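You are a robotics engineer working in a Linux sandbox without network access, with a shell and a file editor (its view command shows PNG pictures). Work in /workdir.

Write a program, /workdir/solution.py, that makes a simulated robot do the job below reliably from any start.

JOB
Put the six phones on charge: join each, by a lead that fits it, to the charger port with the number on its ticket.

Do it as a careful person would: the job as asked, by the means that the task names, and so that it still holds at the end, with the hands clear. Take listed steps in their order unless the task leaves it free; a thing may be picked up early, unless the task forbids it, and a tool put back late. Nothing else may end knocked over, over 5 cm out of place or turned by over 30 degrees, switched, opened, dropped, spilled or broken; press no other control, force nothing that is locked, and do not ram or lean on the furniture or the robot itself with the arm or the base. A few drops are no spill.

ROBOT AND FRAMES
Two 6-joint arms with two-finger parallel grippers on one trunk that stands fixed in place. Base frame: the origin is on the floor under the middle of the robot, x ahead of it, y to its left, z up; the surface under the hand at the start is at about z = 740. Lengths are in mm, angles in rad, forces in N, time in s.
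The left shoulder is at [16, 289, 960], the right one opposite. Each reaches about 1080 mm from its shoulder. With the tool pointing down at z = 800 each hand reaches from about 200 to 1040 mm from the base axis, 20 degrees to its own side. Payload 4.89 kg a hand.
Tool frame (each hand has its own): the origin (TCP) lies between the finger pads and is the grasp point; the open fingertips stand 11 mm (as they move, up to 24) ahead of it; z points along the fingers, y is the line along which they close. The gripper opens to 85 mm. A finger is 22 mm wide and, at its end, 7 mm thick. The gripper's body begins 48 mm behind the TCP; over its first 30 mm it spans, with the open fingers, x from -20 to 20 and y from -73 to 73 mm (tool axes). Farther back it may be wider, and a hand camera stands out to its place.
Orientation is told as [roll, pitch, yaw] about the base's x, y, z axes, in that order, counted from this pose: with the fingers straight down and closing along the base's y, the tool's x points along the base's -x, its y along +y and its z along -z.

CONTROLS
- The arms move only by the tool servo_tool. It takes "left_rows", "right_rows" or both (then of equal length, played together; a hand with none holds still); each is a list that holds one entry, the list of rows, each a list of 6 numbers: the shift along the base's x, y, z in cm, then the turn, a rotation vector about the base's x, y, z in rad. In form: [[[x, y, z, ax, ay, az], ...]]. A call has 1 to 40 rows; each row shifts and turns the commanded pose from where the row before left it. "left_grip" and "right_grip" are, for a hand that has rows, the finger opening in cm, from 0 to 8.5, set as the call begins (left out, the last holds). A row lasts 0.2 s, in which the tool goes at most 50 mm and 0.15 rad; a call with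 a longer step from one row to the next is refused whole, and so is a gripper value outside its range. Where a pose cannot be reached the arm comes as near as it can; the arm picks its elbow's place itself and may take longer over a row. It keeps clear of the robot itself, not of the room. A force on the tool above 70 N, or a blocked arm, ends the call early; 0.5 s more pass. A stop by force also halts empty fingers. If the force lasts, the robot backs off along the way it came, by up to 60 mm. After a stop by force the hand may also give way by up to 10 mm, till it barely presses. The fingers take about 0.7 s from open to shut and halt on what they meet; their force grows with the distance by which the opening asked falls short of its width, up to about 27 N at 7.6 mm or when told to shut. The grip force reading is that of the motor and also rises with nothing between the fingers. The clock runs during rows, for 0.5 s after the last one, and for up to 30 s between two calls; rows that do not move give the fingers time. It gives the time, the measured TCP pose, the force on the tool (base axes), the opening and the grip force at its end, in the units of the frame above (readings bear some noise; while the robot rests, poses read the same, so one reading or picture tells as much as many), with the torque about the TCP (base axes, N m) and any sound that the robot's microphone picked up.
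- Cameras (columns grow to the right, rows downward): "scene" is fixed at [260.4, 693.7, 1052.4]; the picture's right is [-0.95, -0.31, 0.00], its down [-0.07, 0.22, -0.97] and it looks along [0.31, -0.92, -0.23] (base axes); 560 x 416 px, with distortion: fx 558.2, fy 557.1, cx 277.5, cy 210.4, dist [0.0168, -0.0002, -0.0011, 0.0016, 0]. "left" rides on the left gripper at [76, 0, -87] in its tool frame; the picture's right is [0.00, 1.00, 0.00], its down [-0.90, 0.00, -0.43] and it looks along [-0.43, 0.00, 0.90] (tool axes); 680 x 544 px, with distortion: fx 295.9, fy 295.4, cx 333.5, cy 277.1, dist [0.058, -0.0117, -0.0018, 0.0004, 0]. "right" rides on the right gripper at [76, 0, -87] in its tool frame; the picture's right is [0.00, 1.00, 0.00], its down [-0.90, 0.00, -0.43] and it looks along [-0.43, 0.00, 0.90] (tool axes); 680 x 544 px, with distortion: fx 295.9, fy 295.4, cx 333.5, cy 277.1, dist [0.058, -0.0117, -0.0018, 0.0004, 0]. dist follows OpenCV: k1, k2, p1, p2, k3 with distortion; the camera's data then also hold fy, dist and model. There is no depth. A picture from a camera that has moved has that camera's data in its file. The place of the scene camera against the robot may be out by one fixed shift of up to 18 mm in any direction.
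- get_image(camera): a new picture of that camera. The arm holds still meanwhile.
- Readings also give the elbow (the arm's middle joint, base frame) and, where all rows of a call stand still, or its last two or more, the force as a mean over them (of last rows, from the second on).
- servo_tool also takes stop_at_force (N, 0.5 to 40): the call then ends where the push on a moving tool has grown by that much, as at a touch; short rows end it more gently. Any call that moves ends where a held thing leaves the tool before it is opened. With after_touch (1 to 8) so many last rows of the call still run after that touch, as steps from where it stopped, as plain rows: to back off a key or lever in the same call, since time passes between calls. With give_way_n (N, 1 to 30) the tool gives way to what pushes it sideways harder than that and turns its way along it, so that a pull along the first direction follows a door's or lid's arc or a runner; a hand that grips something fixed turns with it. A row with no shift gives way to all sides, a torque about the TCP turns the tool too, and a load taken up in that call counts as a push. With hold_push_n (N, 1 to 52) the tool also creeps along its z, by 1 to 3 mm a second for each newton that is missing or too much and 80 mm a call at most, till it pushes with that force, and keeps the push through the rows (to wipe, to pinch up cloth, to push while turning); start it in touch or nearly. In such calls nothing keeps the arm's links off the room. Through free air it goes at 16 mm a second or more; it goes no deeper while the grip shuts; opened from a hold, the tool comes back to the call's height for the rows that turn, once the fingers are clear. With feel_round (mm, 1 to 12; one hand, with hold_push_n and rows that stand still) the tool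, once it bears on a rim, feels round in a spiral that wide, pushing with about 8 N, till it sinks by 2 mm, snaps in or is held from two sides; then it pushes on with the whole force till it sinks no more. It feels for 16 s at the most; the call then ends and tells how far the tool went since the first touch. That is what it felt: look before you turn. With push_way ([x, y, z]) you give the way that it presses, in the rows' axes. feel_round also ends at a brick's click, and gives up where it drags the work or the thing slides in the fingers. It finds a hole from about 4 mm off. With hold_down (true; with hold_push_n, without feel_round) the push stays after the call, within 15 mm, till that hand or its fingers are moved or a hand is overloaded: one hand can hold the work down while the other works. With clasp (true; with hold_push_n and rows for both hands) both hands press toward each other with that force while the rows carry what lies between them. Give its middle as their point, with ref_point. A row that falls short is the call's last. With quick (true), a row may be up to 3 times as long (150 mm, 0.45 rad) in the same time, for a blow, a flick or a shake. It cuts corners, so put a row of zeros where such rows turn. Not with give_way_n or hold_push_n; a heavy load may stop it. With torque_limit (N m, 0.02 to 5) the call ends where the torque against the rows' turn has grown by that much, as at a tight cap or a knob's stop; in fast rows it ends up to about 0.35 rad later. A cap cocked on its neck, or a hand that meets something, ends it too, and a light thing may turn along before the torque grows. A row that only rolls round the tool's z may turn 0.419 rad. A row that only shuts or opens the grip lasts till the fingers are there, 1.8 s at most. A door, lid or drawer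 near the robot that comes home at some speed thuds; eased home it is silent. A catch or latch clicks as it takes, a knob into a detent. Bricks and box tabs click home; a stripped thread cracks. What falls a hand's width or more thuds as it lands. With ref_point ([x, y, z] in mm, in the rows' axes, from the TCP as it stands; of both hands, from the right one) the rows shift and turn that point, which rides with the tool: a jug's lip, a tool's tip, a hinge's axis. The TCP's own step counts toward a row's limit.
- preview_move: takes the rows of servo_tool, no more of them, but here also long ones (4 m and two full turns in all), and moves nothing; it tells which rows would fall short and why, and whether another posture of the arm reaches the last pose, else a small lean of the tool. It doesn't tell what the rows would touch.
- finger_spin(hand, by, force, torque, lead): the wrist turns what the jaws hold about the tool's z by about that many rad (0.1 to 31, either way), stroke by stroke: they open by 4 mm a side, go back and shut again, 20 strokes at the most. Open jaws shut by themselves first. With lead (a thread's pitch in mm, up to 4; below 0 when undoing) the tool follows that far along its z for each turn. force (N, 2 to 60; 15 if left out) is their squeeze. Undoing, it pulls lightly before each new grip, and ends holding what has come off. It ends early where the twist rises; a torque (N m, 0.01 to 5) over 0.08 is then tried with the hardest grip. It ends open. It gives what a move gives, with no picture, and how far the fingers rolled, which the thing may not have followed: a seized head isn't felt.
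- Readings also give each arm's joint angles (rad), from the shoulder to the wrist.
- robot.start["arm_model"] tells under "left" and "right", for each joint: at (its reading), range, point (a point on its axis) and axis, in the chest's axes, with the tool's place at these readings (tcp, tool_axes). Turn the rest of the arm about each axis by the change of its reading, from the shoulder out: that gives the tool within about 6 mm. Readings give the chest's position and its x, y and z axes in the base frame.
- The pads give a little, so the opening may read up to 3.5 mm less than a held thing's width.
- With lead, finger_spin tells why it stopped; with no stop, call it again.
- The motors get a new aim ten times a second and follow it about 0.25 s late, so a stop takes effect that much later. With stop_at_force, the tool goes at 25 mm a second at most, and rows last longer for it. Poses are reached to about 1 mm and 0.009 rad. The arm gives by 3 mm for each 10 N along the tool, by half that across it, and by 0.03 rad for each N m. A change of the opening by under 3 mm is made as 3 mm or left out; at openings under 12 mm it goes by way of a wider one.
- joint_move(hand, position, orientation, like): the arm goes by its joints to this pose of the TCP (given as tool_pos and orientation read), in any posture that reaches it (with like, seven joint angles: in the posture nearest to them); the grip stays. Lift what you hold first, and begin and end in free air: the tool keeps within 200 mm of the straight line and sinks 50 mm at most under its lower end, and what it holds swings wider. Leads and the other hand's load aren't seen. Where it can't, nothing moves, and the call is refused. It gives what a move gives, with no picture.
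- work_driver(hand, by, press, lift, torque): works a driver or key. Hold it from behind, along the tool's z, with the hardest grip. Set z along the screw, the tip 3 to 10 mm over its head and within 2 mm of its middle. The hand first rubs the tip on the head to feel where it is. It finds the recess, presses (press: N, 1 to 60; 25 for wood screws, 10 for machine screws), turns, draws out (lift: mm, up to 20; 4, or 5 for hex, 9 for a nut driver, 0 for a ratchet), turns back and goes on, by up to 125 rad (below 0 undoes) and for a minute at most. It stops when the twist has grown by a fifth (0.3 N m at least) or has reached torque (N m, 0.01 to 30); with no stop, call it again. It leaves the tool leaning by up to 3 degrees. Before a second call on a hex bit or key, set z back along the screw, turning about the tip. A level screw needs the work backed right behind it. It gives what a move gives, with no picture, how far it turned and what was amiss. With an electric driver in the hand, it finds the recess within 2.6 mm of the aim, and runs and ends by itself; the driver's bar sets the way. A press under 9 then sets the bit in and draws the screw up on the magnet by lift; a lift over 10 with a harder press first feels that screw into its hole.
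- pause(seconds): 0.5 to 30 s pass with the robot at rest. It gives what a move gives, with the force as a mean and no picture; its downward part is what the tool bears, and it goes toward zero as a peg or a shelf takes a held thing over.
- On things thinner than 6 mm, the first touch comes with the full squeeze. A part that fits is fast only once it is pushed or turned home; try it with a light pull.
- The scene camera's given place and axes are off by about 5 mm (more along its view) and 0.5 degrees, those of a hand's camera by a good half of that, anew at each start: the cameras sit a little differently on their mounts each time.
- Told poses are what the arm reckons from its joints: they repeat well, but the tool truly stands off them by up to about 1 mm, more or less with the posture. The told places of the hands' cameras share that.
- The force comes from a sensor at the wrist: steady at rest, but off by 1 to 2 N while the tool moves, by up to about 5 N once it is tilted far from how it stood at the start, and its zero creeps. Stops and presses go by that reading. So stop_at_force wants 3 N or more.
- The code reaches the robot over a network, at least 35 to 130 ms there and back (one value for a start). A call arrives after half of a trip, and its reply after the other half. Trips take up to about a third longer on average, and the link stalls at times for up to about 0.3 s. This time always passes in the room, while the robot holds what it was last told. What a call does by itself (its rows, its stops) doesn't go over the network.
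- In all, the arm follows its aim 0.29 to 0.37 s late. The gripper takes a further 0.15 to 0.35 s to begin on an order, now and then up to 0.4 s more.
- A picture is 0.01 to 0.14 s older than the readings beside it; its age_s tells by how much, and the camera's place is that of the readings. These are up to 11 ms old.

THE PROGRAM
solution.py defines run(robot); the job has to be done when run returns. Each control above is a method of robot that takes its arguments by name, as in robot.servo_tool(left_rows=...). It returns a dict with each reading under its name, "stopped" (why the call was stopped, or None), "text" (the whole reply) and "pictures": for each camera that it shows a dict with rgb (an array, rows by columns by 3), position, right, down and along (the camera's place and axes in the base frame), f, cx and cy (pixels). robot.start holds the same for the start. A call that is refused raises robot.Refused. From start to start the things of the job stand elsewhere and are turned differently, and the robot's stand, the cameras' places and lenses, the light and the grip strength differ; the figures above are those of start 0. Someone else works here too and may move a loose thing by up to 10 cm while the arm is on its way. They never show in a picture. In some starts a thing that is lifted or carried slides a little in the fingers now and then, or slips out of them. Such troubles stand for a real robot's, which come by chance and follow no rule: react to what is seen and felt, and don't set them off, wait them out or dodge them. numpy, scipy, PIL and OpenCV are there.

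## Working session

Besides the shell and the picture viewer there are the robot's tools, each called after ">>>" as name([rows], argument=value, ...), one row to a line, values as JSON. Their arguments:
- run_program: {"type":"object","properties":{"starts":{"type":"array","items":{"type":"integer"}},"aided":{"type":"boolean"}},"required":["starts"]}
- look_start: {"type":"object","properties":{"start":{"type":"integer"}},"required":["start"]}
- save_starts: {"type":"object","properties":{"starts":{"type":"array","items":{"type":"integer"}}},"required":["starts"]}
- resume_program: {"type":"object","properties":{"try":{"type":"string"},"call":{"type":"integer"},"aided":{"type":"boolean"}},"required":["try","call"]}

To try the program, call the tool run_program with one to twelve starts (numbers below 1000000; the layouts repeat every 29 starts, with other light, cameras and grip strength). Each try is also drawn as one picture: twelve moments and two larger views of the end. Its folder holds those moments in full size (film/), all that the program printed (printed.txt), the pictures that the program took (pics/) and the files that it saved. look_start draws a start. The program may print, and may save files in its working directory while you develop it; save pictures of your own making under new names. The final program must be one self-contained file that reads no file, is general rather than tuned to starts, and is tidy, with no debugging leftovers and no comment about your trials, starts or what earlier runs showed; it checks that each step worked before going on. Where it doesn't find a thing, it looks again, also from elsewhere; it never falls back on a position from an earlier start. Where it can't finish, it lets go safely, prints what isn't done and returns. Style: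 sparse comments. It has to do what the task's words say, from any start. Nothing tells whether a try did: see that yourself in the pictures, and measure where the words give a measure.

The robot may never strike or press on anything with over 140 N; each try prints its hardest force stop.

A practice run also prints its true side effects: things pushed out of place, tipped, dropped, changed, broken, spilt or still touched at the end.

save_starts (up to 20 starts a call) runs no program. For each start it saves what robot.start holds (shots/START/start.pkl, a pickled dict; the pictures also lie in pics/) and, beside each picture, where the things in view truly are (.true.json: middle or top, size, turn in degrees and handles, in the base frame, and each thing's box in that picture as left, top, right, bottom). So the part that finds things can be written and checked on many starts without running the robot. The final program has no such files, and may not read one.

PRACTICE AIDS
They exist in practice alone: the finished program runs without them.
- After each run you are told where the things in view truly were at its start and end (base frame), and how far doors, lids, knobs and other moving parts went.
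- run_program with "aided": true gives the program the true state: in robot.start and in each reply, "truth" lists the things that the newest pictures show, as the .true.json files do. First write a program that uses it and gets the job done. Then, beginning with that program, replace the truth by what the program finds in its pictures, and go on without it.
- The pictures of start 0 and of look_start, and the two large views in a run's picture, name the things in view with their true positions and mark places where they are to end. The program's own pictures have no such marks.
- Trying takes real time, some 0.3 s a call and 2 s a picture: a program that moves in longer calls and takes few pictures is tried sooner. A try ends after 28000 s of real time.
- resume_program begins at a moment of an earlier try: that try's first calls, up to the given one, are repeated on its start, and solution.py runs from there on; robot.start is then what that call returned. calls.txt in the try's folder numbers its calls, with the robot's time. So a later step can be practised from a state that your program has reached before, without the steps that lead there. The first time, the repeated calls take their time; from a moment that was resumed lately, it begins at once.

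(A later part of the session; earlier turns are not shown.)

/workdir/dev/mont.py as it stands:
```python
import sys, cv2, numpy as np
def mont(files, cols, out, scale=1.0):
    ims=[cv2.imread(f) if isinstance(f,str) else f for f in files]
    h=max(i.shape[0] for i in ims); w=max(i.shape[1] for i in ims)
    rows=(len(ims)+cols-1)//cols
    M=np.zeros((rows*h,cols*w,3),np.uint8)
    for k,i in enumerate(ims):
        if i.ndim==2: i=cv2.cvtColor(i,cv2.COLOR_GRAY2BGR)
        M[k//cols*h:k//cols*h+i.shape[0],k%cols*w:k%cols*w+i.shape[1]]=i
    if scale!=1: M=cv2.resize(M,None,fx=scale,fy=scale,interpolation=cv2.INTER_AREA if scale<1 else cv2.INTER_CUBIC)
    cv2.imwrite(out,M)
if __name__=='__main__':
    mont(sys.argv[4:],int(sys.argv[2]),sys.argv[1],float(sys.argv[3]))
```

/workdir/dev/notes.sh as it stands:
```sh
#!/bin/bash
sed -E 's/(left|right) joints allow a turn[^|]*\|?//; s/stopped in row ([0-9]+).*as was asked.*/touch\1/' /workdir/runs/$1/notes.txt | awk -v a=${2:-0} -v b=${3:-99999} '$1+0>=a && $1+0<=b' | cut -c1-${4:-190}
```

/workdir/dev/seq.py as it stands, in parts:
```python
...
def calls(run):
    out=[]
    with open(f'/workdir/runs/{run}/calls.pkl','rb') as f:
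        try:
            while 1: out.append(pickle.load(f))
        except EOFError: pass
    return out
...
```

```bash
cd /workdir/dev; cat chart.py tracer.py fixture.py harness.py seq.py tr.py
```

```text
from fixture import *
from collections import namedtuple
from functools import lru_cache

Shape = namedtuple("Shape", "width height nose nose_width nose_height")
SHAPES = {"wide": Shape(16, 9, 9, 12.3, 4.5), "flat": Shape(12, 8, 7, 8.4, 2.6), "round": Shape(9, 9, 14, 3.4, 1)}
KINDS = {"white": ("flat", "wide"), "black": ("round", "wide")}
BODY, RELIEF = 25.0, 10.0
AXIS = TABLE + 4.5


def ahead(heading):
    return np.stack([np.cos(heading), np.sin(heading), 0 * heading], -1)


def wrap(angle):
    return (angle + np.pi) % (2 * np.pi) - np.pi


def planar(numbers):
    return np.stack([numbers.real, numbers.imag], -1)


class Chart:
    """A plan of the table from pictures taken at one place: what is white, black or bare mat."""

    def __init__(self, views, x0, x1, y0, y1, cell):
        self.view, self.corner, self.cell = views[0], np.array([x0, y0]), cell
        self.grid = level_grid(x0, x1, y0, y1, AXIS, cell)
        self.seen = np.zeros(self.grid.shape[:2], bool)
        self.white, self.black = np.zeros((2,) + self.seen.shape, np.float32)
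        for view in views:
            uv = view.project(self.grid)
            seen = (uv > 3).all(2) & (uv[..., 0] < view.rgb.shape[1] - 4) & (uv[..., 1] < view.finger_row)
            fresh = seen & ~self.seen
            for own, new in zip((self.white, self.black), self.unmix(view, seen)):
                own[fresh] = new[fresh]
            self.seen |= seen
        self.cover = self.white + self.black

    def unmix(self, view, seen):
        pixels = view.rgb[::3, ::3].reshape(-1, 3).astype(np.float32)
        pale = pixels[pixels.min(1) >= np.percentile(pixels.min(1), 98)].mean(0)
        balance = pale.mean() / pale
        pixels *= balance
        mat = np.median(pixels[pixels[:, 1] > 1.25 * pixels[:, 0] + 5], axis=0)
        tint = mat - mat.mean()
        rgb = view.warp(view.rgb.astype(np.float32) * balance, self.grid)
        light = rgb.mean(2)
        green = rgb @ (tint * mat.mean() / (tint @ tint))
        hue = (blur(green, 1) - 2) / (blur(light, 1) + 1)
        bare = ((hue > 0.65) & seen).astype(np.float32) + 1e-9
        small = [cv2.resize(layer, None, fx=self.cell / 4, fy=self.cell / 4, interpolation=cv2.INTER_AREA)
                 for layer in (light * bare, green * bare, bare)]
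        small = [cv2.resize(blur(layer, 2) + 0.02 * blur(layer, 10) + 1e-5 * layer.mean(), bare.shape[::-1])
                 for layer in small]
        mat_light, mat_green = small[0] / small[2] + 1, small[1] / small[2] + 1
        stray = np.linalg.norm(rgb - light[..., None] - green[..., None] * tint / mat.mean(), axis=2) / (light + 25)
        plain = np.clip((0.45 - stray) / 0.2, 0, 1)
        cover = np.clip((0.72 - np.clip(green / mat_green, 0, 1) * plain) / 0.5, 0, 1)
        cover *= np.clip((0.85 - hue * plain * mat_light / mat_green) / 0.25, 0, 1)
        bright = np.maximum(mat_light, 0.8 * np.median(mat_light))
        white = cover * np.clip((light / bright - 0.95) / 0.25, 0, 1)
        return white, cover - white

    def at(self, layer, points):
        return sample(layer, ((np.asarray(points)[..., :2] - self.corner) / self.cell)[..., ::-1])

    def shown(self, places, heights):
        """Where the chart shows points at these places (complex) and heights."""
        below = complex(*self.view.origin[:2])
        return planar(below + (places - below) * ((self.view.origin[2] - AXIS) / (self.view.origin[2] - heights)))


class Plug:
    """A plug; its pose is x, y, heading, rise over the table and tilt, nose up."""

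    def __init__(self, kind, colour, pose, score=1.0, socket=None):
        self.kind, self.colour, self.score, self.socket, self.shape = kind, colour, score, socket, SHAPES[kind]
        self.pose = np.r_[pose, 0.0, 0.0][:5]
        self.middle = np.r_[self.pose[:2], TABLE + self.shape.height / 2 + self.pose[3]]
        self.heading, self.tilt = float(wrap(self.pose[2])), self.pose[4]
        self.tail, self.tip = self.point(-BODY / 2 - RELIEF), self.point(BODY / 2 + self.shape.nose)

    def point(self, along):
        return self.middle + np.multiply.outer(along, np.cos(self.tilt) * ahead(self.heading) + np.sin(self.tilt) * UP)


@lru_cache
def plug_edges(kind):
    """Rows of: place along and across, outward normal, half height, weight, is metal."""
    shape = SHAPES[kind]
    w, h, n, m, end = shape.width / 2, shape.height / 2 - 1, shape.nose_width / 2, shape.nose_height / 2, BODY / 2
    rows = [[a, w, 0, 1, 1.2 if kind == "round" else h, 1, 0] for a in np.linspace(2 - end, end - 2, 7)]
    rows += [[-end, b, -1, 0, h, (w - 3) / 2.5, 0] for b in np.linspace(4, max(4, w - 1), 2)]
    rows += [[end, (w + n) / 2, 1, 0, h, 1, 0], [end + shape.nose, n / 2, 1, 0, m, 1.5, 1]]
    rows += [[end + a * shape.nose, n, 0, 1, m, 0.7, 1] for a in (0.4, 0.75)]
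    rows += [[-end - a, b, 0, 1, 0.8, 0.8, 0] for a, b in ((4, 3), (8, 2.5), (13, 2))]
    return np.r_[rows, np.array(rows) * [1, -1, 1, -1, 1, 1, 1]]


def plug_score(chart, kind, colour, poses, margin):
    """How well plugs at these poses fit the chart, 1 at best."""
    edges, layer = plug_edges(kind), getattr(chart, colour)
    place, normal, (half, weight, metal) = edges[:, :2] @ [1, 1j], edges[:, 2:4] @ [1, 1j], edges[:, 4:].T
    x, y, heading, rise, tilt = poses.T[..., None]

    def shown(spots, above):
        places = x + 1j * y + np.exp(1j * heading) * (spots - (1 - np.cos(tilt)) * spots.real - np.sin(tilt) * above)
        return chart.shown(places, TABLE + SHAPES[kind].height / 2 + rise + np.sin(tilt) * spots.real + above)

    rims = np.array([place - normal * np.minimum(margin, np.abs(place.imag)), place + normal * margin])
    points = shown(rims[:, None, None], np.array([half, -half])[:, None])
    within, beyond = np.where(metal, chart.at(chart.cover, points), chart.at(layer, points)).min(1)
    core = chart.at(layer, shown(np.linspace(-9, 9, 5), 0)).mean(1)
    return (within - beyond) @ weight / weight.sum() + 0.5 * (core - 1)


def lattice(*values):
    return np.stack(np.meshgrid(*values, indexing="ij"), -1).reshape(-1, len(values))


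def fit_plug(charts, kind, colour, pose, flat=True):
    def score(poses, margin):
        return np.mean([plug_score(chart, kind, colour, poses, margin) for chart in charts], 0)

    around = lattice(*[[0, -1, 1]] * 3, *[[0] if flat else [0, -1, 1]] * 2) * [1, 1, 0.06, 1.5, 0.08]
    if not flat:
        lifts = lattice(np.arange(0, 26, 1.5), np.arange(-0.42, 0.43, 0.07))
        sight = charts[0].view.origin - [*pose[:2], AXIS]
        poses = pose + np.c_[np.outer(lifts[:, 0], sight[:2] / sight[2]), 0 * lifts[:, 0], lifts]
        pose = poses[score(poses, 2.0).argmax()]
    finest = max(1.2 * charts[0].cell, 0.8)
    for step, margin in ((1.6, 2.2), (0.8, 1.5), (0.4, finest), (0.15, finest)):
        for _ in range(5):
            scores = score(pose + step * around, margin)
            pose = (pose + step * around)[scores.argmax()]
            if scores.argmax() == 0:
                break
    return Plug(kind, colour, pose, scores.max())


def find_plugs(chart, allowed):
    """Likely plugs in the allowed cells of the chart; they may overlap."""
    found = []
    for colour, kinds in KINDS.items():
        mass = blur(getattr(chart, colour), 3 / chart.cell)
        seeds = (mass > 0.62) & (mass > cv2.dilate(mass, disc(int(5 / chart.cell) | 1)) - 0.03) & allowed
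        seeds = chart.grid[seeds][:, :2]
        seeds = seeds[np.unique(np.round(seeds / 3), axis=0, return_index=True)[1]]
        poses = np.c_[np.repeat(seeds, 24, 0), np.tile(lattice(np.arange(24) * np.pi / 12, [0], [0]), (len(seeds), 1))]
        scores = np.max([plug_score(chart, kind, colour, poses, 2.5) for kind in kinds], 0) if len(seeds) else [0]
        while np.max(scores) > 0.38:
            pose = poses[scores.argmax()]
            found += [fit_plug([chart], kind, colour, pose) for kind in kinds]
            scores[(np.hypot(*(poses - pose)[:, :2].T) < 7) & (np.abs(wrap(poses[:, 2] - pose[2])) < 0.7)] = 0
    return found


def overlap(plug, other):
    spine = np.linspace(-20, 14, 12)
    return np.linalg.norm(plug.point(spine[3:])[:, None] - other.point(spine), axis=2).min(1).mean() < 8.5


def distinct(plugs):
    """The best plug at each place, and one of the other kind where that fits nearly as well."""
    kept = []
    for plug in sorted(plugs, key=lambda plug: -plug.score):
        rivals = [other for other in kept if overlap(plug, other)]
        if all(rival.kind != plug.kind and rival.score < plug.score + 0.12 for rival in rivals):
            kept.append(plug)
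    return kept
from chart import *

CABLE = 330.0
STRIDE = 4.0


def merged(first, second, colour):
    """The cost of a cable of this colour passing each cell, from the first chart where it has seen the cell."""
    own, cover = (np.where(first.seen, getattr(first, name), getattr(second, name)) for name in (colour, "cover"))
    own = blur(own, 1.0)
    cost = 1 - np.maximum(own / max(0.5, np.percentile(own[own > 0.3], 30)) * 0.9, 0.6 * blur(cover, 1.0))
    return np.where(first.seen | second.seen, np.clip(cost, 0, 1), 0.6).astype(np.float32)


def trace(chart, cost, plug, goals):
    """Beam search along a plug's cable. Gives for each goal the cost of ending in it, and the path."""
    turns = np.arange(-4, 5) * 0.11
    place, heading, total = np.array([complex(*plug.tail[:2])]), np.array([plug.heading + np.pi]), np.zeros(1)
    history, arrivals = [(place, [0])], [(np.inf, 0, 0)] * len(goals)
    for step in range(1, int((CABLE + 45) / STRIDE)):
        parent = np.repeat(np.arange(len(place)), len(turns))
        heading = (heading[:, None] + turns).ravel()
        place = place[parent] + STRIDE * np.exp(1j * heading)
        total = (total[:, None] + 5 * turns ** 2).ravel() + 3 * chart.at(cost, planar(place)) ** 2
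        order = np.argsort(total)
        order = order[total[order] < total[order[0]] + 14]
        bins = np.rint(np.c_[planar(place) / 2, wrap(heading) / 0.2][order]) @ [1e6, 1e2, 1]
        keep = order[np.sort(np.unique(bins, return_index=True)[1])[:500]]
        place, heading, total = place[keep], heading[keep], total[keep]
        history.append((place, parent[keep]))
        for index, goal in enumerate(goals if step * STRIDE > CABLE - 70 else ()):
            miss = (complex(*goal.tail[:2]) - place) * np.exp(-1j * goal.heading)
            hanging = 6 * bool(plug.socket or goal.socket)
            excess = (step * STRIDE + miss.real - CABLE - hanging) / (6 + hanging)
            final = (total + (miss.imag / 2.5) ** 2 + (miss.real / 4) ** 2 + (wrap(heading - goal.heading) / 0.45) ** 2
                     + 4 * np.log1p(excess ** 2))
            arrivals[index] = min(arrivals[index], (final.min(), step, final.argmin()))

    def path(step, index):
        points = []
        for places, parents in history[step::-1]:
            points.append(places[index])
            index = parents[index]
        return planar(np.array(points[::-1]))

    return [arrival[0] for arrival in arrivals], [path(*arrival[1:]) for arrival in arrivals]


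def drape(first, second):
    """Roughly how a cable comes to lie between two plugs."""
    t = np.linspace(0, 1, 60)[:, None]
    for bulge in range(0, 300, 10):
        curve = (first.tail + (second.tail - first.tail) * t * t * (3 - 2 * t)
                 - 3 * bulge * t * (1 - t) * ((1 - t) * ahead(first.heading) + t * ahead(second.heading)))
        if np.linalg.norm(np.diff(curve, axis=0), axis=1).sum() > CABLE - 10:
            break
    return curve
from core import *

HOLES = {"wide": (13.6, 5.7), "flat": (9.7, 3.6), "round": (4.7, 4.7)}


def find_digits(view, face, y0, y1, height):
    """Bold dark digits on a pale ground, left to right, as (y, picture of the digit)."""
    grid = level_grid(face - 2, face + 150, y0, y1, height, 0.5)
    rgb = blur(view.warp(view.rgb, grid).astype(np.float32), 0.8)
    low, red = rgb.min(2), rgb[..., 0]
    ground = cv2.morphologyEx(cv2.morphologyEx(low, cv2.MORPH_OPEN, disc(11)), cv2.MORPH_CLOSE, np.ones((1, 57)))
    ink = (1 - red / (ground + 1)) * (ground > 0.4 * np.percentile(ground, 98))
    labels, _ = ndimage.label(cv2.morphologyEx((ink > 0.45).astype(np.uint8), cv2.MORPH_OPEN, disc(3)))
    digits = []
    for label, (rows, cols) in enumerate(ndimage.find_objects(labels), 1):
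        tall, wide = rows.stop - rows.start, cols.stop - cols.start
        if 28 < tall < 64 and 0.2 < wide / tall < 0.9 and (low[rows, cols] > 0.75 * ground[rows, cols]).any():
            middle = (cols.start + cols.stop - 1) / 2, (rows.start + rows.stop - 1) / 2
            patch = cv2.getRectSubPix(blur((labels == label).astype(np.float32), 1.0), (tall, tall), middle)
            patch = cv2.resize(patch, (24, 24), interpolation=cv2.INTER_AREA).ravel()
            patch -= patch.mean()
            digits.append((y0 + middle[0] / 2, patch / np.linalg.norm(patch)))
    return sorted(digits, key=lambda digit: -digit[0])


def outline(kind, grow):
    half = np.array(HOLES[kind]) / 2
    if kind == "round":
        angles = np.linspace(0, 2 * np.pi, 32, endpoint=False)
        return (half[0] + grow) * np.c_[0 * angles, np.cos(angles), np.sin(angles)]
    long_sides = [[0, y, s * (half[1] + grow)] for s in (1, -1) for y in np.linspace(1 - half[0], half[0] - 1, 10)]
    ends = [[0, s * (half[0] + grow), z] for s in (1, -1) for z in np.linspace(0.8 - half[1], half[1] - 0.8, 6)]
    return np.array(long_sides + ends)


def find_socket(views, guess, kinds):
    """Triangulate the dark hole in its pale rim near guess: its place, kind and contrast."""
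    views = sorted(views, key=lambda view: abs(view.origin[1] - guess[1]))[:3]
    views = [view for view in views if abs(view.origin[1] - guess[1]) < 110]
    images = [blur(np.log(view.rgb.mean(2, dtype=np.float32) + 10), 0.4) for view in views]
    across = np.arange(-16, 16.1, 0.4)
    plane = np.stack(np.meshgrid([0], across, across, indexing="ij"), -1)[0] + guess
    found = []
    for kind in kinds:
        rim, hole = outline(kind, 0.45), outline(kind, -0.45)
        kernel = np.zeros((41, 41), np.float32)
        for ring, weight in ((outline(kind, 0.4), 1), (outline(kind, -0.8), -1)):
            np.add.at(kernel, tuple(np.rint(ring[:, 1:] / 0.4 + 20).astype(int).T), weight)
        peaks = []
        for depth in np.arange(-24, 6, 0.5):
            points = plane + [depth, 0, 0]
            response = cv2.matchTemplate(sum(v.warp(i, points) for v, i in zip(views, images)), kernel, cv2.TM_CCORR)
            row, col = np.unravel_index(response.argmax(), response.shape)
            peaks.append((response.max(), points[row + 20, col + 20]))

        def contrast(p):
            return np.mean([sample(i, v.project(p + rim)) - sample(i, v.project(p + hole))
                            for v, i in zip(views, images)])

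        place = climb(contrast, max(peaks, key=lambda peak: peak[0])[1], [0.3] * 3)
        found.append((place, kind, contrast(place)))
    return max(found, key=lambda item: item[2])


def climb(score, start, steps):
    simplex = start + np.r_[np.zeros((1, len(start))), np.diag(steps)]
    options = {"initial_simplex": simplex, "xatol": 0.01, "fatol": 1e-3, "maxfev": 250}
    return optimize.minimize(lambda p: -score(p), start, method="Nelder-Mead", options=options).x
"""Dev only: records every call and the job's decisions."""
import pickle, time, functools, traceback, os, sys
import numpy as np
import job, skills, core
np.set_printoptions(suppress=True, precision=1, linewidth=200)
STATE = {'n': 0}
def note(*a):
    with open('notes.txt', 'a') as f: print(STATE['n'], *a, file=f)
def strip(r):
    r = dict(r)
    if 'pictures' in r: r['pictures'] = {c: {k: v for k, v in p.items() if k != 'rgb'} for c, p in r['pictures'].items()}
    return r
class Rec:
    def __init__(s, robot):
        s.robot = robot; s.start = robot.start; s.Refused = robot.Refused
        s.dump(('start', {}, strip(robot.start)))
    def dump(s, x):
        with open('calls.pkl', 'ab') as f: pickle.dump((STATE['n'],) + x, f)
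    def __getattr__(s, n):
        def f(**k):
            r = getattr(s.robot, n)(**k); STATE['n'] += 1; s.dump((n, k, strip(r)))
            if r.get('truth'): STATE['truth'] = r['truth']
            if n == 'servo_tool':
                extra = [l for l in r['text'].split('\n') if not l.startswith(('left_', 'right_', 'time', 'chest'))]
                if r['stopped'] or 'heard' in r['text'] or 'feel_round' in k or k.get('stop_at_force', 0) > 10:
                    c = 'left' if 'left_rows' in k else 'right'
                    note('   .', c[0], np.array(r[c + '_tool_pos']), 'F', np.array(r[c + '_force']), 'w', r[c + '_gripper_width'], ' | '.join(extra)[:260])
            return r
        return f
def show(x):
    if isinstance(x, job.Plug): return f"<{x.colour[0]}.{x.kind} {x.middle[0]:.1f},{x.middle[1]:.1f} {np.degrees(x.heading):.0f}d{f' up{x.pose[3]:.1f} t{np.degrees(x.tilt):.0f}' if x.pose[3:].any() else ''} s{x.score:.2f}{' IN' if x.socket else ''}>"
    if isinstance(x, job.Socket): return f"[{x.kinds[0]} " + ' '.join(h.side[0] + str(p) for h, p in x.places.items()) + ']'
    if isinstance(x, job.Link): return f"link{x.number}"
    if isinstance(x, job.Lead): return f"lead({show(x.plugs[0])}{show(x.plugs[1])} m{x.margin:.0f})"
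    if isinstance(x, job.Hand): return x.side
    if isinstance(x, job.Grip): return f"grip({x.centre[:2]} {np.degrees(x.heading):.0f}d w{x.width} p{x.pitch})"
    if isinstance(x, (job.Job, job.Chart)): return ''
    if isinstance(x, (list, tuple)): return '(' + ' '.join(map(show, x)) + ')'
    if isinstance(x, float): return f'{x:.2f}'
    if isinstance(x, np.ndarray) and x.ndim == 2: return ''
    return str(x)
def spy(owner, name, before=False, after=None):
    f = getattr(owner, name)
    @functools.wraps(f)
    def g(*a, **k):
        if before: note(name, '<-', *map(show, a))
        try: r = f(*a, **k)
        except job.Unable as e: note(name, 'UNABLE', e); raise
        if after: after(r, *a)
        else: note(name, '->', show(r))
        return r
    setattr(owner, name, g)
def surveyed(r, j, *a):
    note('survey', len(j.plugs), 'plugs', 'cpu', round(time.process_time()))
    used = [p for l in j.leads for p in l.plugs]
    for link, lead in (j.allot() if not all(l.done for l in j.links) else []): note('     ', show(link), show(lead), [round(float(j.trouble(link, lead, e)), 1) for e in (0, 1) if not lead.plugs[e].socket])
    if [p for p in j.plugs if p not in used]: note('      spare', show([p for p in j.plugs if p not in used]))
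    keep = {k: v for k, v in j.__dict__.items() if k not in ('charts', 'robot')}
    robots = [h.robot for h in j.hands]
    for h in j.hands: h.robot = None
    pickle.dump(keep, open(f"state_{STATE['n']}.pkl", 'wb'))
    for h, rb in zip(j.hands, robots): h.robot = rb
def truth_near(p):
    T = [t for t in STATE.get('truth', []) if 'plug' in t['name']]
    if not T: return ''
    t = min(T, key=lambda t: np.linalg.norm(t['centre'] - p)); return f"TRUE {t['name'][:5]} {t['centre']} {t.get('yaw', 0) + 90:.0f}d t{90 - t.get('tilt', 0)}"
def install():
    spy(job.Job, 'survey', after=surveyed)
    spy(job.Job, 'plug_in', before=True, after=lambda *a: None)
    spy(job.Job, 'measure'); spy(job.Job, 'shift', after=lambda r, j, lead, end, *a: note('shift ->', show(lead.plugs[end])))
    spy(job.Job, 'close_look', after=lambda r, *a: note('close', show(r[0]), truth_near(r[0].middle)))
    spy(job.Job, 'press', after=lambda r, j, s: note('press', show(s), s.colour, s.firm))
    spy(job, 'take', after=lambda r, h, g: note('take', h.side, show(g), '-> table', round(r, 2), 'width', h.opening))
    spy(job, 'insert')
    plain = skills.push
    def push(hand, *a):
        if hand.opening < 18 and STATE.get('shot') != STATE.get('takes'): STATE['shot'] = STATE.get('takes'); hand.look()
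        return plain(hand, *a)
    skills.push = push
    taking = job.take
    def take(*a): STATE['takes'] = STATE.get('takes', 0) + 1; return taking(*a)
    job.take = take
def run(robot):
    install(); t0 = time.time()
    try: job.run(Rec(robot))
    except Exception: note(traceback.format_exc()); print(traceback.format_exc()[-400:])
    print('calls', STATE['n'], 'real', round(time.time() - t0), 'cpu', round(time.process_time()))
"""plan views of the surveys of a run: python seq.py run [n...]"""
import sys,pickle,glob,os,re; sys.path.insert(0,'/workdir/dev')
import numpy as np, cv2
from job import *
from mont import mont
def calls(run):
    out=[]
    with open(f'/workdir/runs/{run}/calls.pkl','rb') as f:
        try:
            while 1: out.append(pickle.load(f))
        except EOFError: pass
    return out
class Run:
    def __init__(s,run):
        s.dir=f'/workdir/runs/{run}'; s.calls={c[0]:c for c in calls(run)}; s.first=min(s.calls)
        s.states=sorted(int(re.findall(r'state_(\d+)',f)[0]) for f in glob.glob(s.dir+'/state_*'))
        shots=[n for n,c in s.calls.items() if c[1]=='get_image']; files=sorted((f for f in glob.glob(s.dir+'/pics/*.png') if not os.path.basename(f).startswith('000')),key=lambda f:int(os.path.basename(f).split('_')[0]))
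        s.files=dict(zip(shots[::-1],files[::-1]))
        s.st=s.state(s.states[0]); s.face,s.yc=s.st['face'],s.st['middle']; s.H={h.side:h for h in s.st['hands']}
    def state(s,n): return pickle.load(open(f'{s.dir}/state_{n}.pkl','rb'))
    def view(s,n):
        _,name,k,r=s.calls[n]; c=k['camera']; p=dict(r['pictures'][c]); h=s.H[c]
        p['rgb']=cv2.imread(s.files[n])[...,::-1].copy()
        m=n
        while s.calls[m][1]=='get_image': m-=1
        h.read(s.calls[m][3]); v=View(p,h.fix); v.finger_row=v.project(h.position+h.axes@[11,0,27-h.opening/6.5])[1]-4; v.side=c; v.truth=r.get('truth')
        return v
    def survey(s,n): return {'left':[s.view(n-1),s.view(n-4)],'right':[s.view(n),s.view(n-3)]}
    def plan(s,n,y0=-420,y1=420,cell=1.0,x0=-300):
        g=level_grid(s.face+x0,s.face+40,s.yc+y0,s.yc+y1,744.5,cell); im=np.zeros(g.shape,np.uint8); V=s.survey(n)
        for side,sg in (('left',1),('right',-1)):
            for v in V[side][::-1]:
                uv=v.project(g); ok=(uv>3).all(2)&(uv[...,0]<676)&(uv[...,1]<v.finger_row)&(sg*(g[...,1]-s.yc)>=0)
                im[ok]=v.warp(v.rgb,g)[ok]
        im=np.ascontiguousarray(im[::-1,::-1]); im=np.clip(im*(110/np.median(im[...,1])),0,255).astype(np.uint8)
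        cv2.putText(im,f'{n}',(6,im.shape[0]-8),0,.8,(255,255,0),2); return im
def save(ims,cols,scale=1.0,name='m1'):
    mont([np.ascontiguousarray(i[...,::-1]) if i.ndim==3 else i for i in ims],cols,f'/workdir/out/{name}.png',scale)
if __name__=='__main__':
    R=Run(sys.argv[1]); y0,y1=int(sys.argv[2]),int(sys.argv[3]); ns=[int(a) for a in sys.argv[4:]] or R.states
    save([R.plan(n,y0,y1) for n in ns],max(1,1700//(y1-y0)))
from seq import *
np.set_printoptions(suppress=True,precision=1)
C={c[0]:c for c in calls(sys.argv[1])}; x,y=map(float,sys.argv[2:4])
for n in range(int(sys.argv[4]),int(sys.argv[5])+1):
    _,name,k,r=C[n]; T=[t for t in r.get('truth',[]) if 'plug' in t['name']]
    s=''
    if name=='servo_tool':
        c='left' if 'left_rows' in k else 'right'; s=f"{c[0]} {r[c+'_tool_pos']} F{r[c+'_force']} w{r[c+'_gripper_width']} {(r['stopped'] or '')[:40]}"
    if T:
        t=min(T,key=lambda t:np.hypot(t['centre'][0]-x,t['centre'][1]-y)); x,y=t['centre'][:2]; s+=f" | {t['name']} {t['centre']} yaw {t.get('yaw')} tilt {t.get('tilt')} {t.get('foot_top_z')} {t['size']}"
    print(n,name,s)
```

```bash
cd /workdir/dev; ./notes.sh 017_start2 0 9999 170 | grep -v '   \. ' | grep -v '      link' | head -120
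```

```text
23 measure -> ([flat l[778.1 195.4 772.9]] [wide l[778.9 -74.7 772.9]] [round l[778.2 110.4 773.1]] [wide l[ 778.  -134.7  773.4]] [flat l[778.4  28.4 773. ]] [wide l[778
38 measure -> ([wide l[778.9 -74.7 772.9] r[778.2 -75.3 771.7]] [wide l[ 778.  -134.7  773.4] r[ 778.3 -135.3  771.7]] [flat r[ 778.5 -268.3  771.7]] [wide l[ 777.9 -104.
44 survey 12 plugs cpu 12
44 plug_in <-  lead(<w.flat 691.9,-54.1 17d s0.91><w.wide 708.1,-104.0 17d s0.85> m33) 1 [wide l[778.5 -44.6 773. ]]
50 close <w.wide 707.2,-102.8 18d s0.87> TRUE wide  [706.0, -104.0, 744.0] 18d t0
55 take left grip([ 707.2 -102.8] 18d w16 p-0.35) -> table 740.77 width 16.0
61 insert -> home
69 survey 12 plugs cpu 16
69 plug_in <-  lead(<w.flat 671.5,-217.0 1d s0.99><w.wide 670.4,-165.2 2d s0.99> m40) 1 [wide l[ 777.9 -104.8  773.3] r[ 778.2 -105.3  771.7]]
75 close <w.wide 671.2,-165.0 1d s0.85> TRUE wide  [670.0, -164.0, 744.0] 2d t0
80 take right grip([ 671.2 -165. ] 1d w16 p-0.35) -> table 740.37 width 16.0
86 insert -> home
94 survey 12 plugs cpu 21
94 plug_in <-  lead(<b.round 763.5,93.7 9d s0.80><b.wide 772.7,42.2 9d s0.76> m40) 0 [round l[778.2 110.4 773.1]]
100 close <b.round 763.4,94.0 9d up2.0 t4 s0.58> TRUE round [765.0, 94.0, 744.0] 8d t0
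105 take left grip([760.5  93.5] 9d w9 p-0.35) -> table 740.87 width 8.8
111 insert -> home
119 survey 12 plugs cpu 25
119 plug_in <-  lead(<w.flat 639.7,207.6 -33d s1.04><w.wide 610.7,164.2 -33d s0.98> m40) 0 [flat l[778.1 195.4 772.9]]
125 close <w.flat 639.2,206.5 -34d up0.9 t1 s0.93> TRUE small [638.0, 208.0, 744.0] -34d t0
128 take UNABLE something is in the way of the fingers
128 plug_in UNABLE something is in the way of the fingers
136 survey 12 plugs cpu 28
136 plug_in <-  lead(<w.flat 718.2,-434.1 32d s1.00><w.wide 690.2,-390.1 32d s1.03> m40) 0 [flat r[ 778.4 -435.3  771.8]]
142 close <w.flat 718.4,-433.6 32d s0.92> TRUE round [727.0, -267.0, 744.0] -29d t0
147 take right grip([ 718.4 -433.6] 32d w12 p-0.35) -> table 740.2 width 12.8
161 insert -> home
169 survey 13 plugs cpu 32
169       spare (<b.round 673.3,-227.6 0d s0.41>)
169 plug_in <-  lead(<b.round 783.4,115.8 0d s1.00 IN><b.wide 772.3,42.4 6d s0.74> m40) 1 [wide l[ 778.  -134.7  773.4] r[ 778.3 -135.3  771.7]]
175 close <b.wide 771.9,42.8 8d s0.49> TRUE wide  [770.0, 42.0, 744.0] 7d t0
179 take UNABLE something is in the way of the fingers
179 shift UNABLE something is in the way of the fingers
179 plug_in UNABLE something is in the way of the fingers
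187 survey 12 plugs cpu 39
187 plug_in <-  lead(<b.round 724.6,-266.2 -29d s0.91><b.wide 750.2,-220.9 -27d s0.70> m40) 0 [round r[ 778.4 -350.3  771.8]]
193 close <b.round 724.6,-266.0 -30d up1.6 t-3 s0.69> TRUE round [727.0, -267.0, 744.0] -29d t0
198 take right grip([ 724.6 -266. ] -30d w9 p-0.35) -> table 740.47 width 8.8
209 insert -> home
217 survey 12 plugs cpu 43
217 plug_in <-  lead(<w.flat 680.7,-214.3 -44d s1.05><w.wide 782.8,-123.3 0d s1.00 IN> m9) 0 [flat r[ 778.5 -268.3  771.7]]
223 close <w.flat 680.3,-213.5 -44d s0.93> TRUE small [680.0, -213.0, 744.0] -44d t0
228 take right grip([ 680.3 -213.5] -44d w12 p-0.35) -> table 740.27 width 12.4
234 insert -> home
242 survey 10 plugs cpu 47
242 plug_in <-  lead(<b.round 783.4,-355.9 0d s1.00 IN><b.wide 747.2,-229.2 10d s0.85> m40) 1 [wide r[ 778.3 -195.3  771.7]]
248 close <b.wide 746.9,-228.8 10d s0.64> TRUE wide  [746.0, -228.0, 744.0] 10d t0
253 take right grip([ 746.9 -228.8] 10d w16 p-0.35) -> table 740.07 width 16.0
259 insert -> home
267 survey 8 plugs cpu 51
267 plug_in <-  lead(<w.flat 783.3,-450.3 0d s1.00 IN><w.wide 689.6,-388.0 24d s1.01> m40) 1 [wide l[ 778.4 -164.7  773.2] r[ 778.2 -165.3  771.6]]
273 close <w.wide 690.3,-387.7 24d s0.84> TRUE round [768.0, -350.0, 772.0] 0d t-1
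278 take right grip([ 690.3 -387.7] 24d w16 p-0.35) -> table 740.27 width 16.0
284 insert -> home
292 survey 6 plugs cpu 54
292 plug_in <-  lead(<w.flat 639.6,207.5 -33d s1.03><w.wide 610.8,164.1 -33d s0.97> m40) 0 [flat l[778.1 195.4 772.9]]
298 close <w.flat 639.1,206.3 -34d up0.6 t2 s0.91> TRUE small [638.0, 208.0, 744.0] -34d t0
301 take UNABLE something is in the way of the fingers
301 plug_in UNABLE something is in the way of the fingers
309 survey 6 plugs cpu 58
309 plug_in <-  lead(<b.round 785.9,113.2 0d s1.00 IN><b.wide 773.1,42.6 7d s0.74> m40) 1 [wide l[ 778.  -134.7  773.4] r[ 778.3 -135.3  771.7]]
315 close <b.wide 772.0,42.7 7d s0.51> TRUE wide  [770.0, 42.0, 744.0] 7d t0
319 take UNABLE something is in the way of the fingers
319 shift UNABLE something is in the way of the fingers
319 plug_in UNABLE something is in the way of the fingers
327 survey 6 plugs cpu 64
327 plug_in <-  lead(<w.flat 639.6,207.4 -33d s1.04><w.wide 610.8,164.3 -33d s0.94> m40) 0 [flat l[778.1 195.4 772.9]]
333 close <w.flat 639.1,206.3 -34d up0.9 t1 s0.89> TRUE small [638.0, 208.0, 744.0] -34d t0
337 take UNABLE something is in the way of the fingers
337 shift UNABLE something is in the way of the fingers
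337 plug_in UNABLE something is in the way of the fingers
345 survey 6 plugs cpu 70
345 plug_in <-  lead(<w.flat 724.1,-50.4 -31d s0.91><w.wide 780.9,-59.3 0d s1.00 IN> m40) 0 [flat l[778.4  28.4 773. ]]
351 close <w.flat 722.2,-51.1 -32d up0.9 t2 s0.76> TRUE small [721.0, -50.0, 744.0] -32d t0
355 take UNABLE something is in the way of the fingers
355 shift UNABLE something is in the way of the fingers
355 plug_in UNABLE something is in the way of the fingers
363 survey 6 plugs cpu 75
363 plug_in <-  lead(<b.round 786.9,116.5 0d s1.00 IN><b.wide 773.0,42.8 6d s0.72> m40) 1 [wide l[ 778.  -134.7  773.4] r[ 778.3 -135.3  771.7]]
369 close <b.wide 771.9,42.8 7d s0.50> TRUE wide  [770.0, 42.0, 744.0] 7d t0
373 take UNABLE something is in the way of the fingers
373 shift UNABLE something is in the way of the fingers
373 plug_in UNABLE something is in the way of the fingers
381 survey 6 plugs cpu 80
381 plug_in <-  lead(<w.flat 639.1,207.6 -33d s1.00><w.wide 610.9,164.0 -34d s0.95> m40) 0 [flat l[778.1 195.4 772.9]]
387 close <w.flat 639.2,206.4 -34d up0.6 t1 s0.93> TRUE small [638.0, 208.0, 744.0] -34d t0
390 take UNABLE something is in the way of the fingers
390 plug_in UNABLE something is in the way of the fingers
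398 survey 6 plugs cpu 84
398 plug_in <-  lead(<w.flat 733.2,-50.0 -24d s0.80><w.wide 784.2,-59.8 0d s1.00 IN> m40) 0 [flat l[778.4  28.4 773. ]]
404 close <w.flat 731.9,-51.0 -25d up1.0 t0 s0.77> TRUE small [730.0, -50.0, 744.0] -26d t0
408 take UNABLE something is in the way of the fingers
408 shift UNABLE something is in the way of the fingers
408 plug_in UNABLE something is in the way of the fingers
416 survey 6 plugs cpu 90
416 plug_in <-  lead(<b.round 784.8,119.2 0d s1.00 IN><b.wide 773.0,42.9 7d s0.76> m40) 1 [wide l[ 778.  -134.7  773.4] r[ 778.3 -135.3  771.7]]
422 close <b.wide 771.8,42.8 7d s0.51> TRUE wide  [770.0, 42.0, 744.0] 7d t0
426 take UNABLE something is in the way of the fingers
426 shift UNABLE something is in the way of the fingers
426 plug_in UNABLE something is in the way of the fingers
434 survey 6 plugs cpu 97
434 plug_in <-  lead(<w.flat 639.6,207.5 -33d s1.02><w.wide 611.0,164.2 -33d s0.99> m40) 0 [flat l[778.1 195.4 772.9]]
440 close <w.flat 639.1,206.2 -34d up0.9 t1 s0.89> TRUE small [638.0, 208.0, 744.0] -34d t0
443 take UNABLE something is in the way of the fingers
443 plug_in UNABLE something is in the way of the fingers
451 survey 6 plugs cpu 101
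451 plug_in <-  lead(<w.flat 737.7,-50.5 -20d s0.79><w.wide 786.5,-57.7 0d s1.00 IN> m40) 0 [flat l[778.4  28.4 773. ]]
457 close <w.flat 736.4,-51.0 -20d up0.6 t2 s0.77> TRUE small [735.0, -50.0, 744.0] -20d t0
461 take UNABLE something is in the way of the fingers
461 shift UNABLE something is in the way of the fingers
461 plug_in UNABLE something is in the way of the fingers
```

```bash
cd /workdir/dev; ./notes.sh 017_start2 125 180 260 | grep -v '      link' | grep '   \. '; python tr.py 017_start2 638 208 124 130;  python tr.py 017_start2 770 42 175 181; python tr.py 017_start2 721 -50 351 357
```

```text
145    . r [ 710.1 -436.   767.9] F [ 1.4 -0.6  1.9] w 20.0  touch10
152    . r [ 754.3 -435.3  796.4] F [-0.3 -0.3  0.9] w 12.8  touch16
155    . r [ 754.4 -435.4  796.8] F [-0.7 -0.6 -0.5] w 12.4  touch15
158    . r [ 754.3 -435.4  796.1] F [-0.1 -0.3  0.6] w 12.4  touch15
161    . r [ 755.6 -434.3  796.9] F [ 2.6 -1.2 -0.8] w 12.4  heard: snap | touch15
124 servo_tool l [677.3, 184.0, 848.5] F[-0.4, -1.4, -0.4] w85.1  | small flat plug [638.0, 208.0, 744.0] yaw -124.0 tilt 90 [740.0, 748.0] [12.0, 8.0, 42.0]
125 get_image  | small flat plug [638.0, 208.0, 744.0] yaw -124.0 tilt 90 [740.0, 748.0] [12.0, 8.0, 42.0]
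126 servo_tool l [615.6, 224.0, 828.2] F[0.4, -1.8, -0.1] w20.0  | small flat plug [638.0, 208.0, 744.0] yaw -124.0 tilt 90 [740.0, 748.0] [12.0, 8.0, 42.0]
127 servo_tool l [630.5, 214.1, 779.0] F[-0.4, -0.9, 0.0] w20.0  | small flat plug [638.0, 208.0, 744.0] yaw -124.0 tilt 90 [740.0, 748.0] [12.0, 8.0, 42.0]
128 servo_tool l [633.3, 212.3, 768.8] F[0.6, -1.2, 0.2] w20.0  | small flat plug [638.0, 208.0, 744.0] yaw -124.0 tilt 90 [740.0, 748.0] [12.0, 8.0, 42.0]
129 servo_tool l [634.0, 212.3, 768.8] F[0.1, -1.0, -0.2] w26.8  | small flat plug [638.0, 208.0, 744.0] yaw -124.0 tilt 90 [740.0, 748.0] [12.0, 8.0, 42.0]
130 servo_tool l [612.3, 226.4, 838.7] F[-0.1, -1.5, -0.3] w26.8  | small flat plug [638.0, 208.0, 744.0] yaw -124.0 tilt 90 [740.0, 748.0] [12.0, 8.0, 42.0]
175 get_image  | wide plug [770.0, 42.0, 744.0] yaw -83.0 tilt 90 [740.0, 749.0] [16.0, 9.0, 44.0]
176 servo_tool l [737.0, 40.3, 870.6] F[-0.2, -0.1, 0.5] w85.1  | wide plug [770.0, 42.0, 744.0] yaw -83.0 tilt 90 [740.0, 749.0] [16.0, 9.0, 44.0]
177 servo_tool l [737.1, 40.3, 830.8] F[-0.4, -0.3, 0.9] w13.1  | wide plug [770.0, 42.0, 744.0] yaw -83.0 tilt 90 [740.0, 749.0] [16.0, 9.0, 44.0]
178 servo_tool l [736.9, 40.3, 777.8] F[-0.2, 0.1, 0.6] w13.1  | wide plug [770.0, 42.0, 744.0] yaw -83.0 tilt 90 [740.0, 749.0] [16.0, 9.0, 44.0]
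179 servo_tool l [737.0, 40.4, 767.2] F[-0.3, -0.9, 0.1] w13.1  | wide plug [770.0, 42.0, 744.0] yaw -83.0 tilt 90 [740.0, 749.0] [16.0, 9.0, 44.0]
180 servo_tool l [737.0, 40.3, 767.2] F[-0.1, -0.9, 0.1] w20.0  | wide plug [770.0, 42.0, 744.0] yaw -83.0 tilt 90 [740.0, 749.0] [16.0, 9.0, 44.0]
181 servo_tool l [736.6, 40.6, 842.0] F[-0.4, -0.3, -0.2] w20.0  | wide plug [770.0, 42.0, 744.0] yaw -83.0 tilt 90 [740.0, 749.0] [16.0, 9.0, 44.0]
351 get_image  | small flat plug [721.0, -50.0, 744.0] yaw -122.0 tilt 90 [740.0, 748.0] [12.0, 8.0, 42.0]
352 servo_tool l [693.6, -31.4, 876.1] F[-0.5, -0.5, 0.5] w85.1  | small flat plug [721.0, -50.0, 744.0] yaw -122.0 tilt 90 [740.0, 748.0] [12.0, 8.0, 42.0]
353 servo_tool l [694.0, -31.3, 835.1] F[-0.7, -0.3, 0.5] w12.8  | small flat plug [721.0, -50.0, 744.0] yaw -122.0 tilt 90 [740.0, 748.0] [12.0, 8.0, 42.0]
354 servo_tool l [694.3, -31.3, 783.2] F[-0.5, -0.1, 1.1] w12.8  | small flat plug [721.0, -50.0, 744.0] yaw -122.0 tilt 90 [740.0, 748.0] [12.0, 8.0, 42.0]
355 servo_tool l [694.0, -31.4, 771.7] F[-0.6, -0.2, 1.0] w12.8  | small flat plug [721.0, -50.0, 744.0] yaw -122.0 tilt 90 [740.0, 748.0] [12.0, 8.0, 42.0]
356 servo_tool l [693.9, -31.4, 771.7] F[-0.8, -0.3, 1.0] w19.6  | small flat plug [724.0, -49.0, 744.0] yaw -121.0 tilt 90 [740.0, 748.0] [12.0, 8.0, 42.0]
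357 servo_tool l [694.0, -31.3, 846.5] F[-0.3, 0.0, 0.2] w19.6  | small flat plug [730.0, -50.0, 744.0] yaw -116.0 tilt 90 [740.0, 748.0] [12.0, 8.0, 42.0]
```

```bash
cd /workdir/dev; cat > drift.py <<'EOF'
from seq import *
np.set_printoptions(suppress=True,precision=1)
for run in sys.argv[1:]:
    C=calls(run); aim={s:np.array(C[0][3][s+'_tool_pos']) for s in ('left','right')}
    for n,name,k,r in C[1:]:
        if name!='servo_tool': continue
        for s in aim:
            if s+'_rows' in k:
                aim[s]=aim[s]+10*np.sum(k[s+'_rows'][0],0)[:3]
                p=np.array(r[s+'_tool_pos'])
                if r['stopped']: aim[s]=p
                elif np.linalg.norm(p-aim[s])>2.5 and np.linalg.norm(r[s+'_force'])<3.5:
                    extra=[l for l in r['text'].split('\n') if not l.startswith(('left_','right_','time','chest'))]
                    print(run,n,s,p,p-aim[s],len(k[s+'_rows'][0]),re.sub(r'(left|right) joints allow a turn[^|]*','',' | '.join(extra))[:300]); aim[s]=p
EOF
python drift.py 017_start2 | head -30
```

```text
017_start2 42 left [654.3  59.2 915.7] [-1.1 -0.6  2.4] 6 | 
017_start2 53 left [ 700.2 -106.8  766.9] [ 0.6 -1.3  2.2] 10 
017_start2 62 left [757.6 -44.9 800.3] [ 1.7  1.9 -4.7] 5 
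017_start2 63 left [730.8 -45.4 874.2] [-1.1 -0.5  3.4] 3 
017_start2 112 left [754.8 111.5 807.1] [-0.7  1.7  2.5] 5 
017_start2 195 right [ 713.2 -259.9  774.1] [-2.2  0.9  1.4] 11 
017_start2 215 left [655.   62.4 921.4] [0.2 1.4 2.4] 6 | 
017_start2 287 left [707.   61.4 969.1] [-0.  -1.   2.5] 11 | 
017_start2 396 left [645.6  95.  926.6] [-0.3 -0.2  2.7] 6 | 
017_start2 432 right [ 687.  -289.5  921.8] [-1.3 -0.5  2.3] 6 | 
```

```bash
cd /workdir/dev; cat > drift2.py <<'EOF'
from seq import *
np.set_printoptions(suppress=True,precision=1)
run,s,a,b=sys.argv[1],sys.argv[2],int(sys.argv[3]),int(sys.argv[4])
C=calls(run); aim=np.array(C[0][3][s+'_tool_pos'])
for n,name,k,r in C[1:]:
    if name!='servo_tool' or s+'_rows' not in k: continue
    aim=aim+10*np.sum(k[s+'_rows'][0],0)[:3]; p=np.array(r[s+'_tool_pos'])
    if a<=n<=b: print(n,p,'err',p-aim,'F',r[s+'_force'],len(k[s+'_rows'][0]),k.get('stop_at_force',''),'STOP' if r['stopped'] else '')
    if r['stopped']: aim=p
EOF
python drift2.py 017_start2 left 36 140
```

```text
36 [ 479.2  378.8 1121.5] err [-0.8 -1.2  1.5] F [0.2, -0.1, -0.3] 3  
39 [706.7  58.4 960.4] err [-0.7 -1.4  1.9] F [0.3, -0.9, 0.2] 11  
42 [654.3  59.2 915.7] err [-1.1 -0.6  2.4] F [1.1, 0.1, 0.8] 6  
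45 [722.2  -1.2 845.8] err [-1.2 -1.3  2.7] F [0.1, -1.7, -0.4] 8  
47 [ 778.3 -183.   845.4] err [-1.4 -1.6  2.3] F [-0.3, -1.3, -0.2] 6  
49 [750.4 -92.1 845.9] err [-1.2 -1.4  2.8] F [0.2, -1.3, -0.6] 4  
51 [ 678.1 -113.2  825. ] err [-1.7 -1.6  2.5] F [0.4, -1.0, 0.2] 3  
52 [ 696.5 -107.4  775.3] err [-0.6 -1.3  2.6] F [-0.1, -2.0, 0.0] 11 6 
53 [ 700.2 -106.8  766.9] err [-0.5 -1.9  4.5] F [0.4, -1.3, 2.1] 10 4 
54 [ 699.  -107.3  770.9] err [-0.4 -2.   2.7] F [0.1, -1.4, -0.4] 1  
55 [ 698.9 -106.8  771.2] err [-0.5 -1.5  3. ] F [0.1, -1.0, -0.2] 6  
56 [ 679.7 -113.   827.2] err [-0.9 -1.7  3. ] F [0.5, -1.1, -0.5] 6  
57 [726.8 -46.  831. ] err [-1.1 -1.4  3.1] F [-0.3, -1.2, -0.7] 9  
58 [741.4 -45.9 801.4] err [-0.5 -1.3  2.6] F [-0.2, -1.2, -0.1] 5  
60 [757.9 -44.9 800.5] err [-5.  -1.2  3.6] F [-15.9, -0.3, 1.4] 18 22 
61 [757.6 -44.8 800.3] err [ 1.2  0.1 -0.2] F [2.4, -3.8, -7.5] 1  
62 [757.6 -44.9 800.3] err [ 1.2 -0.  -0.2] F [0.0, -1.2, -0.6] 5  
63 [730.8 -45.4 874.2] err [ 0.1 -0.5  3.2] F [0.5, -1.5, -0.3] 3  
64 [707.1  59.1 961.9] err [-0.3 -0.7  3.4] F [0.4, -1.5, -0.7] 8  
67 [655.3  59.3 916.9] err [-0.1 -0.5  3.6] F [0.9, 0.0, 0.5] 6  
70 [ 480.5  379.6 1123.3] err [ 0.5 -0.4  3.3] F [0.4, -0.9, 0.0] 11  
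72 [ 480.4  379.5 1123.7] err [ 0.4 -0.5  3.7] F [0.3, -0.8, -0.3] 6  
74 [ 480.3  379.7 1123.7] err [ 0.3 -0.3  3.7] F [0.5, -0.6, 0.0] 4  
89 [707.   59.1 962.2] err [-0.4 -0.7  3.7] F [-0.1, -1.0, 0.2] 11  
92 [655.8  59.8 918.5] err [ 0.4 -0.   5.2] F [-0.2, 0.6, 0.3] 6  
95 [793.2 194.2 847.4] err [-0.1 -0.4  4.3] F [0.0, -0.9, 0.4] 8  
97 [823.3   6.4 847.1] err [-0.2 -0.6  4. ] F [-0.5, -0.7, -0.1] 6  
99 [808.7 101.  847.3] err [0.3 0.2 4.2] F [0.1, -1.6, -0.5] 4  
101 [731.5  89.1 826.6] err [-0.6  0.   4.1] F [0.3, -0.4, 0.1] 3  
102 [749.7  92.  777.5] err [-0.3  0.1  4.8] F [0.2, -1.0, 0.0] 11 6 
103 [753.5  93.  767. ] err [-0.3  0.5  4.6] F [0.1, -1.0, 0.0] 10 4 
104 [752.4  93.2 772.8] err [-0.   0.9  4.5] F [0.1, -1.2, -0.1] 1  
105 [752.4  93.1 773. ] err [-0.   0.8  4.7] F [-0.2, -1.6, 0.3] 6  
106 [711.8  86.5 827.3] err [-0.4  0.6  4.8] F [0.0, -1.2, -0.9] 7  
107 [722.4 110.9 832.8] err [0.2 0.5 4.6] F [-0.4, -1.4, -0.3] 3  
108 [735.8 111.4 803.7] err [-0.4  1.   4.5] F [-0.5, -0.6, 0.2] 5  
110 [756.9 110.3 801.4] err [-5.5  0.6  5.2] F [-17.2, 0.4, 1.5] 22 22 
111 [756.  111.3 805.8] err [0.6 1.  4.4] F [1.7, -2.6, -2.5] 1  
112 [754.8 111.5 807.1] err [-0.6  1.2  5.7] F [0.2, -1.1, -0.3] 5  
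113 [734.2 111.8 878.9] err [-0.   1.5  5.5] F [0.1, -0.8, -0.4] 3  
114 [706.8  61.4 964. ] err [-0.6  1.6  5.5] F [0.2, -1.2, 0.1] 8  
117 [655.6  61.3 919.3] err [0.2 1.5 6. ] F [0.2, 0.2, 1.0] 6  
120 [729.4 264.  848.5] err [-0.3  2.1  5.9] F [0.2, -1.2, -0.2] 8  
122 [625.  104.9 848.3] err [-0.4  1.9  5.7] F [0.0, -0.6, -0.4] 6  
124 [677.3 184.  848.5] err [-0.2  1.5  5.9] F [-0.4, -1.4, -0.4] 4  
126 [615.6 224.  828.2] err [0.3 1.5 5.7] F [0.4, -1.8, -0.1] 3  
127 [630.5 214.1 779. ] err [0.1 1.7 6.3] F [-0.4, -0.9, 0.0] 11 6 
128 [633.3 212.3 768.8] err [-0.3  2.   6.4] F [0.6, -1.2, 0.2] 10 4 
129 [634.  212.3 768.8] err [0.4 2.  6.4] F [0.1, -1.0, -0.2] 5  
130 [612.3 226.4 838.7] err [0.1 1.8 5.9] F [-0.1, -1.5, -0.3] 3  
131 [681.9  85.6 964.8] err [0.3 2.1 6.3] F [-0.4, -0.9, -0.2] 8  
134 [629.8  85.6 920.5] err [0.2 2.1 7.2] F [0.1, 0.2, 1.4] 6  
137 [ 480.5  381.5 1126.4] err [0.5 1.5 6.4] F [0.1, -0.9, 0.2] 10  
139 [ 480.6  381.4 1126.5] err [0.6 1.4 6.5] F [-0.1, -0.8, 0.4] 4  
```

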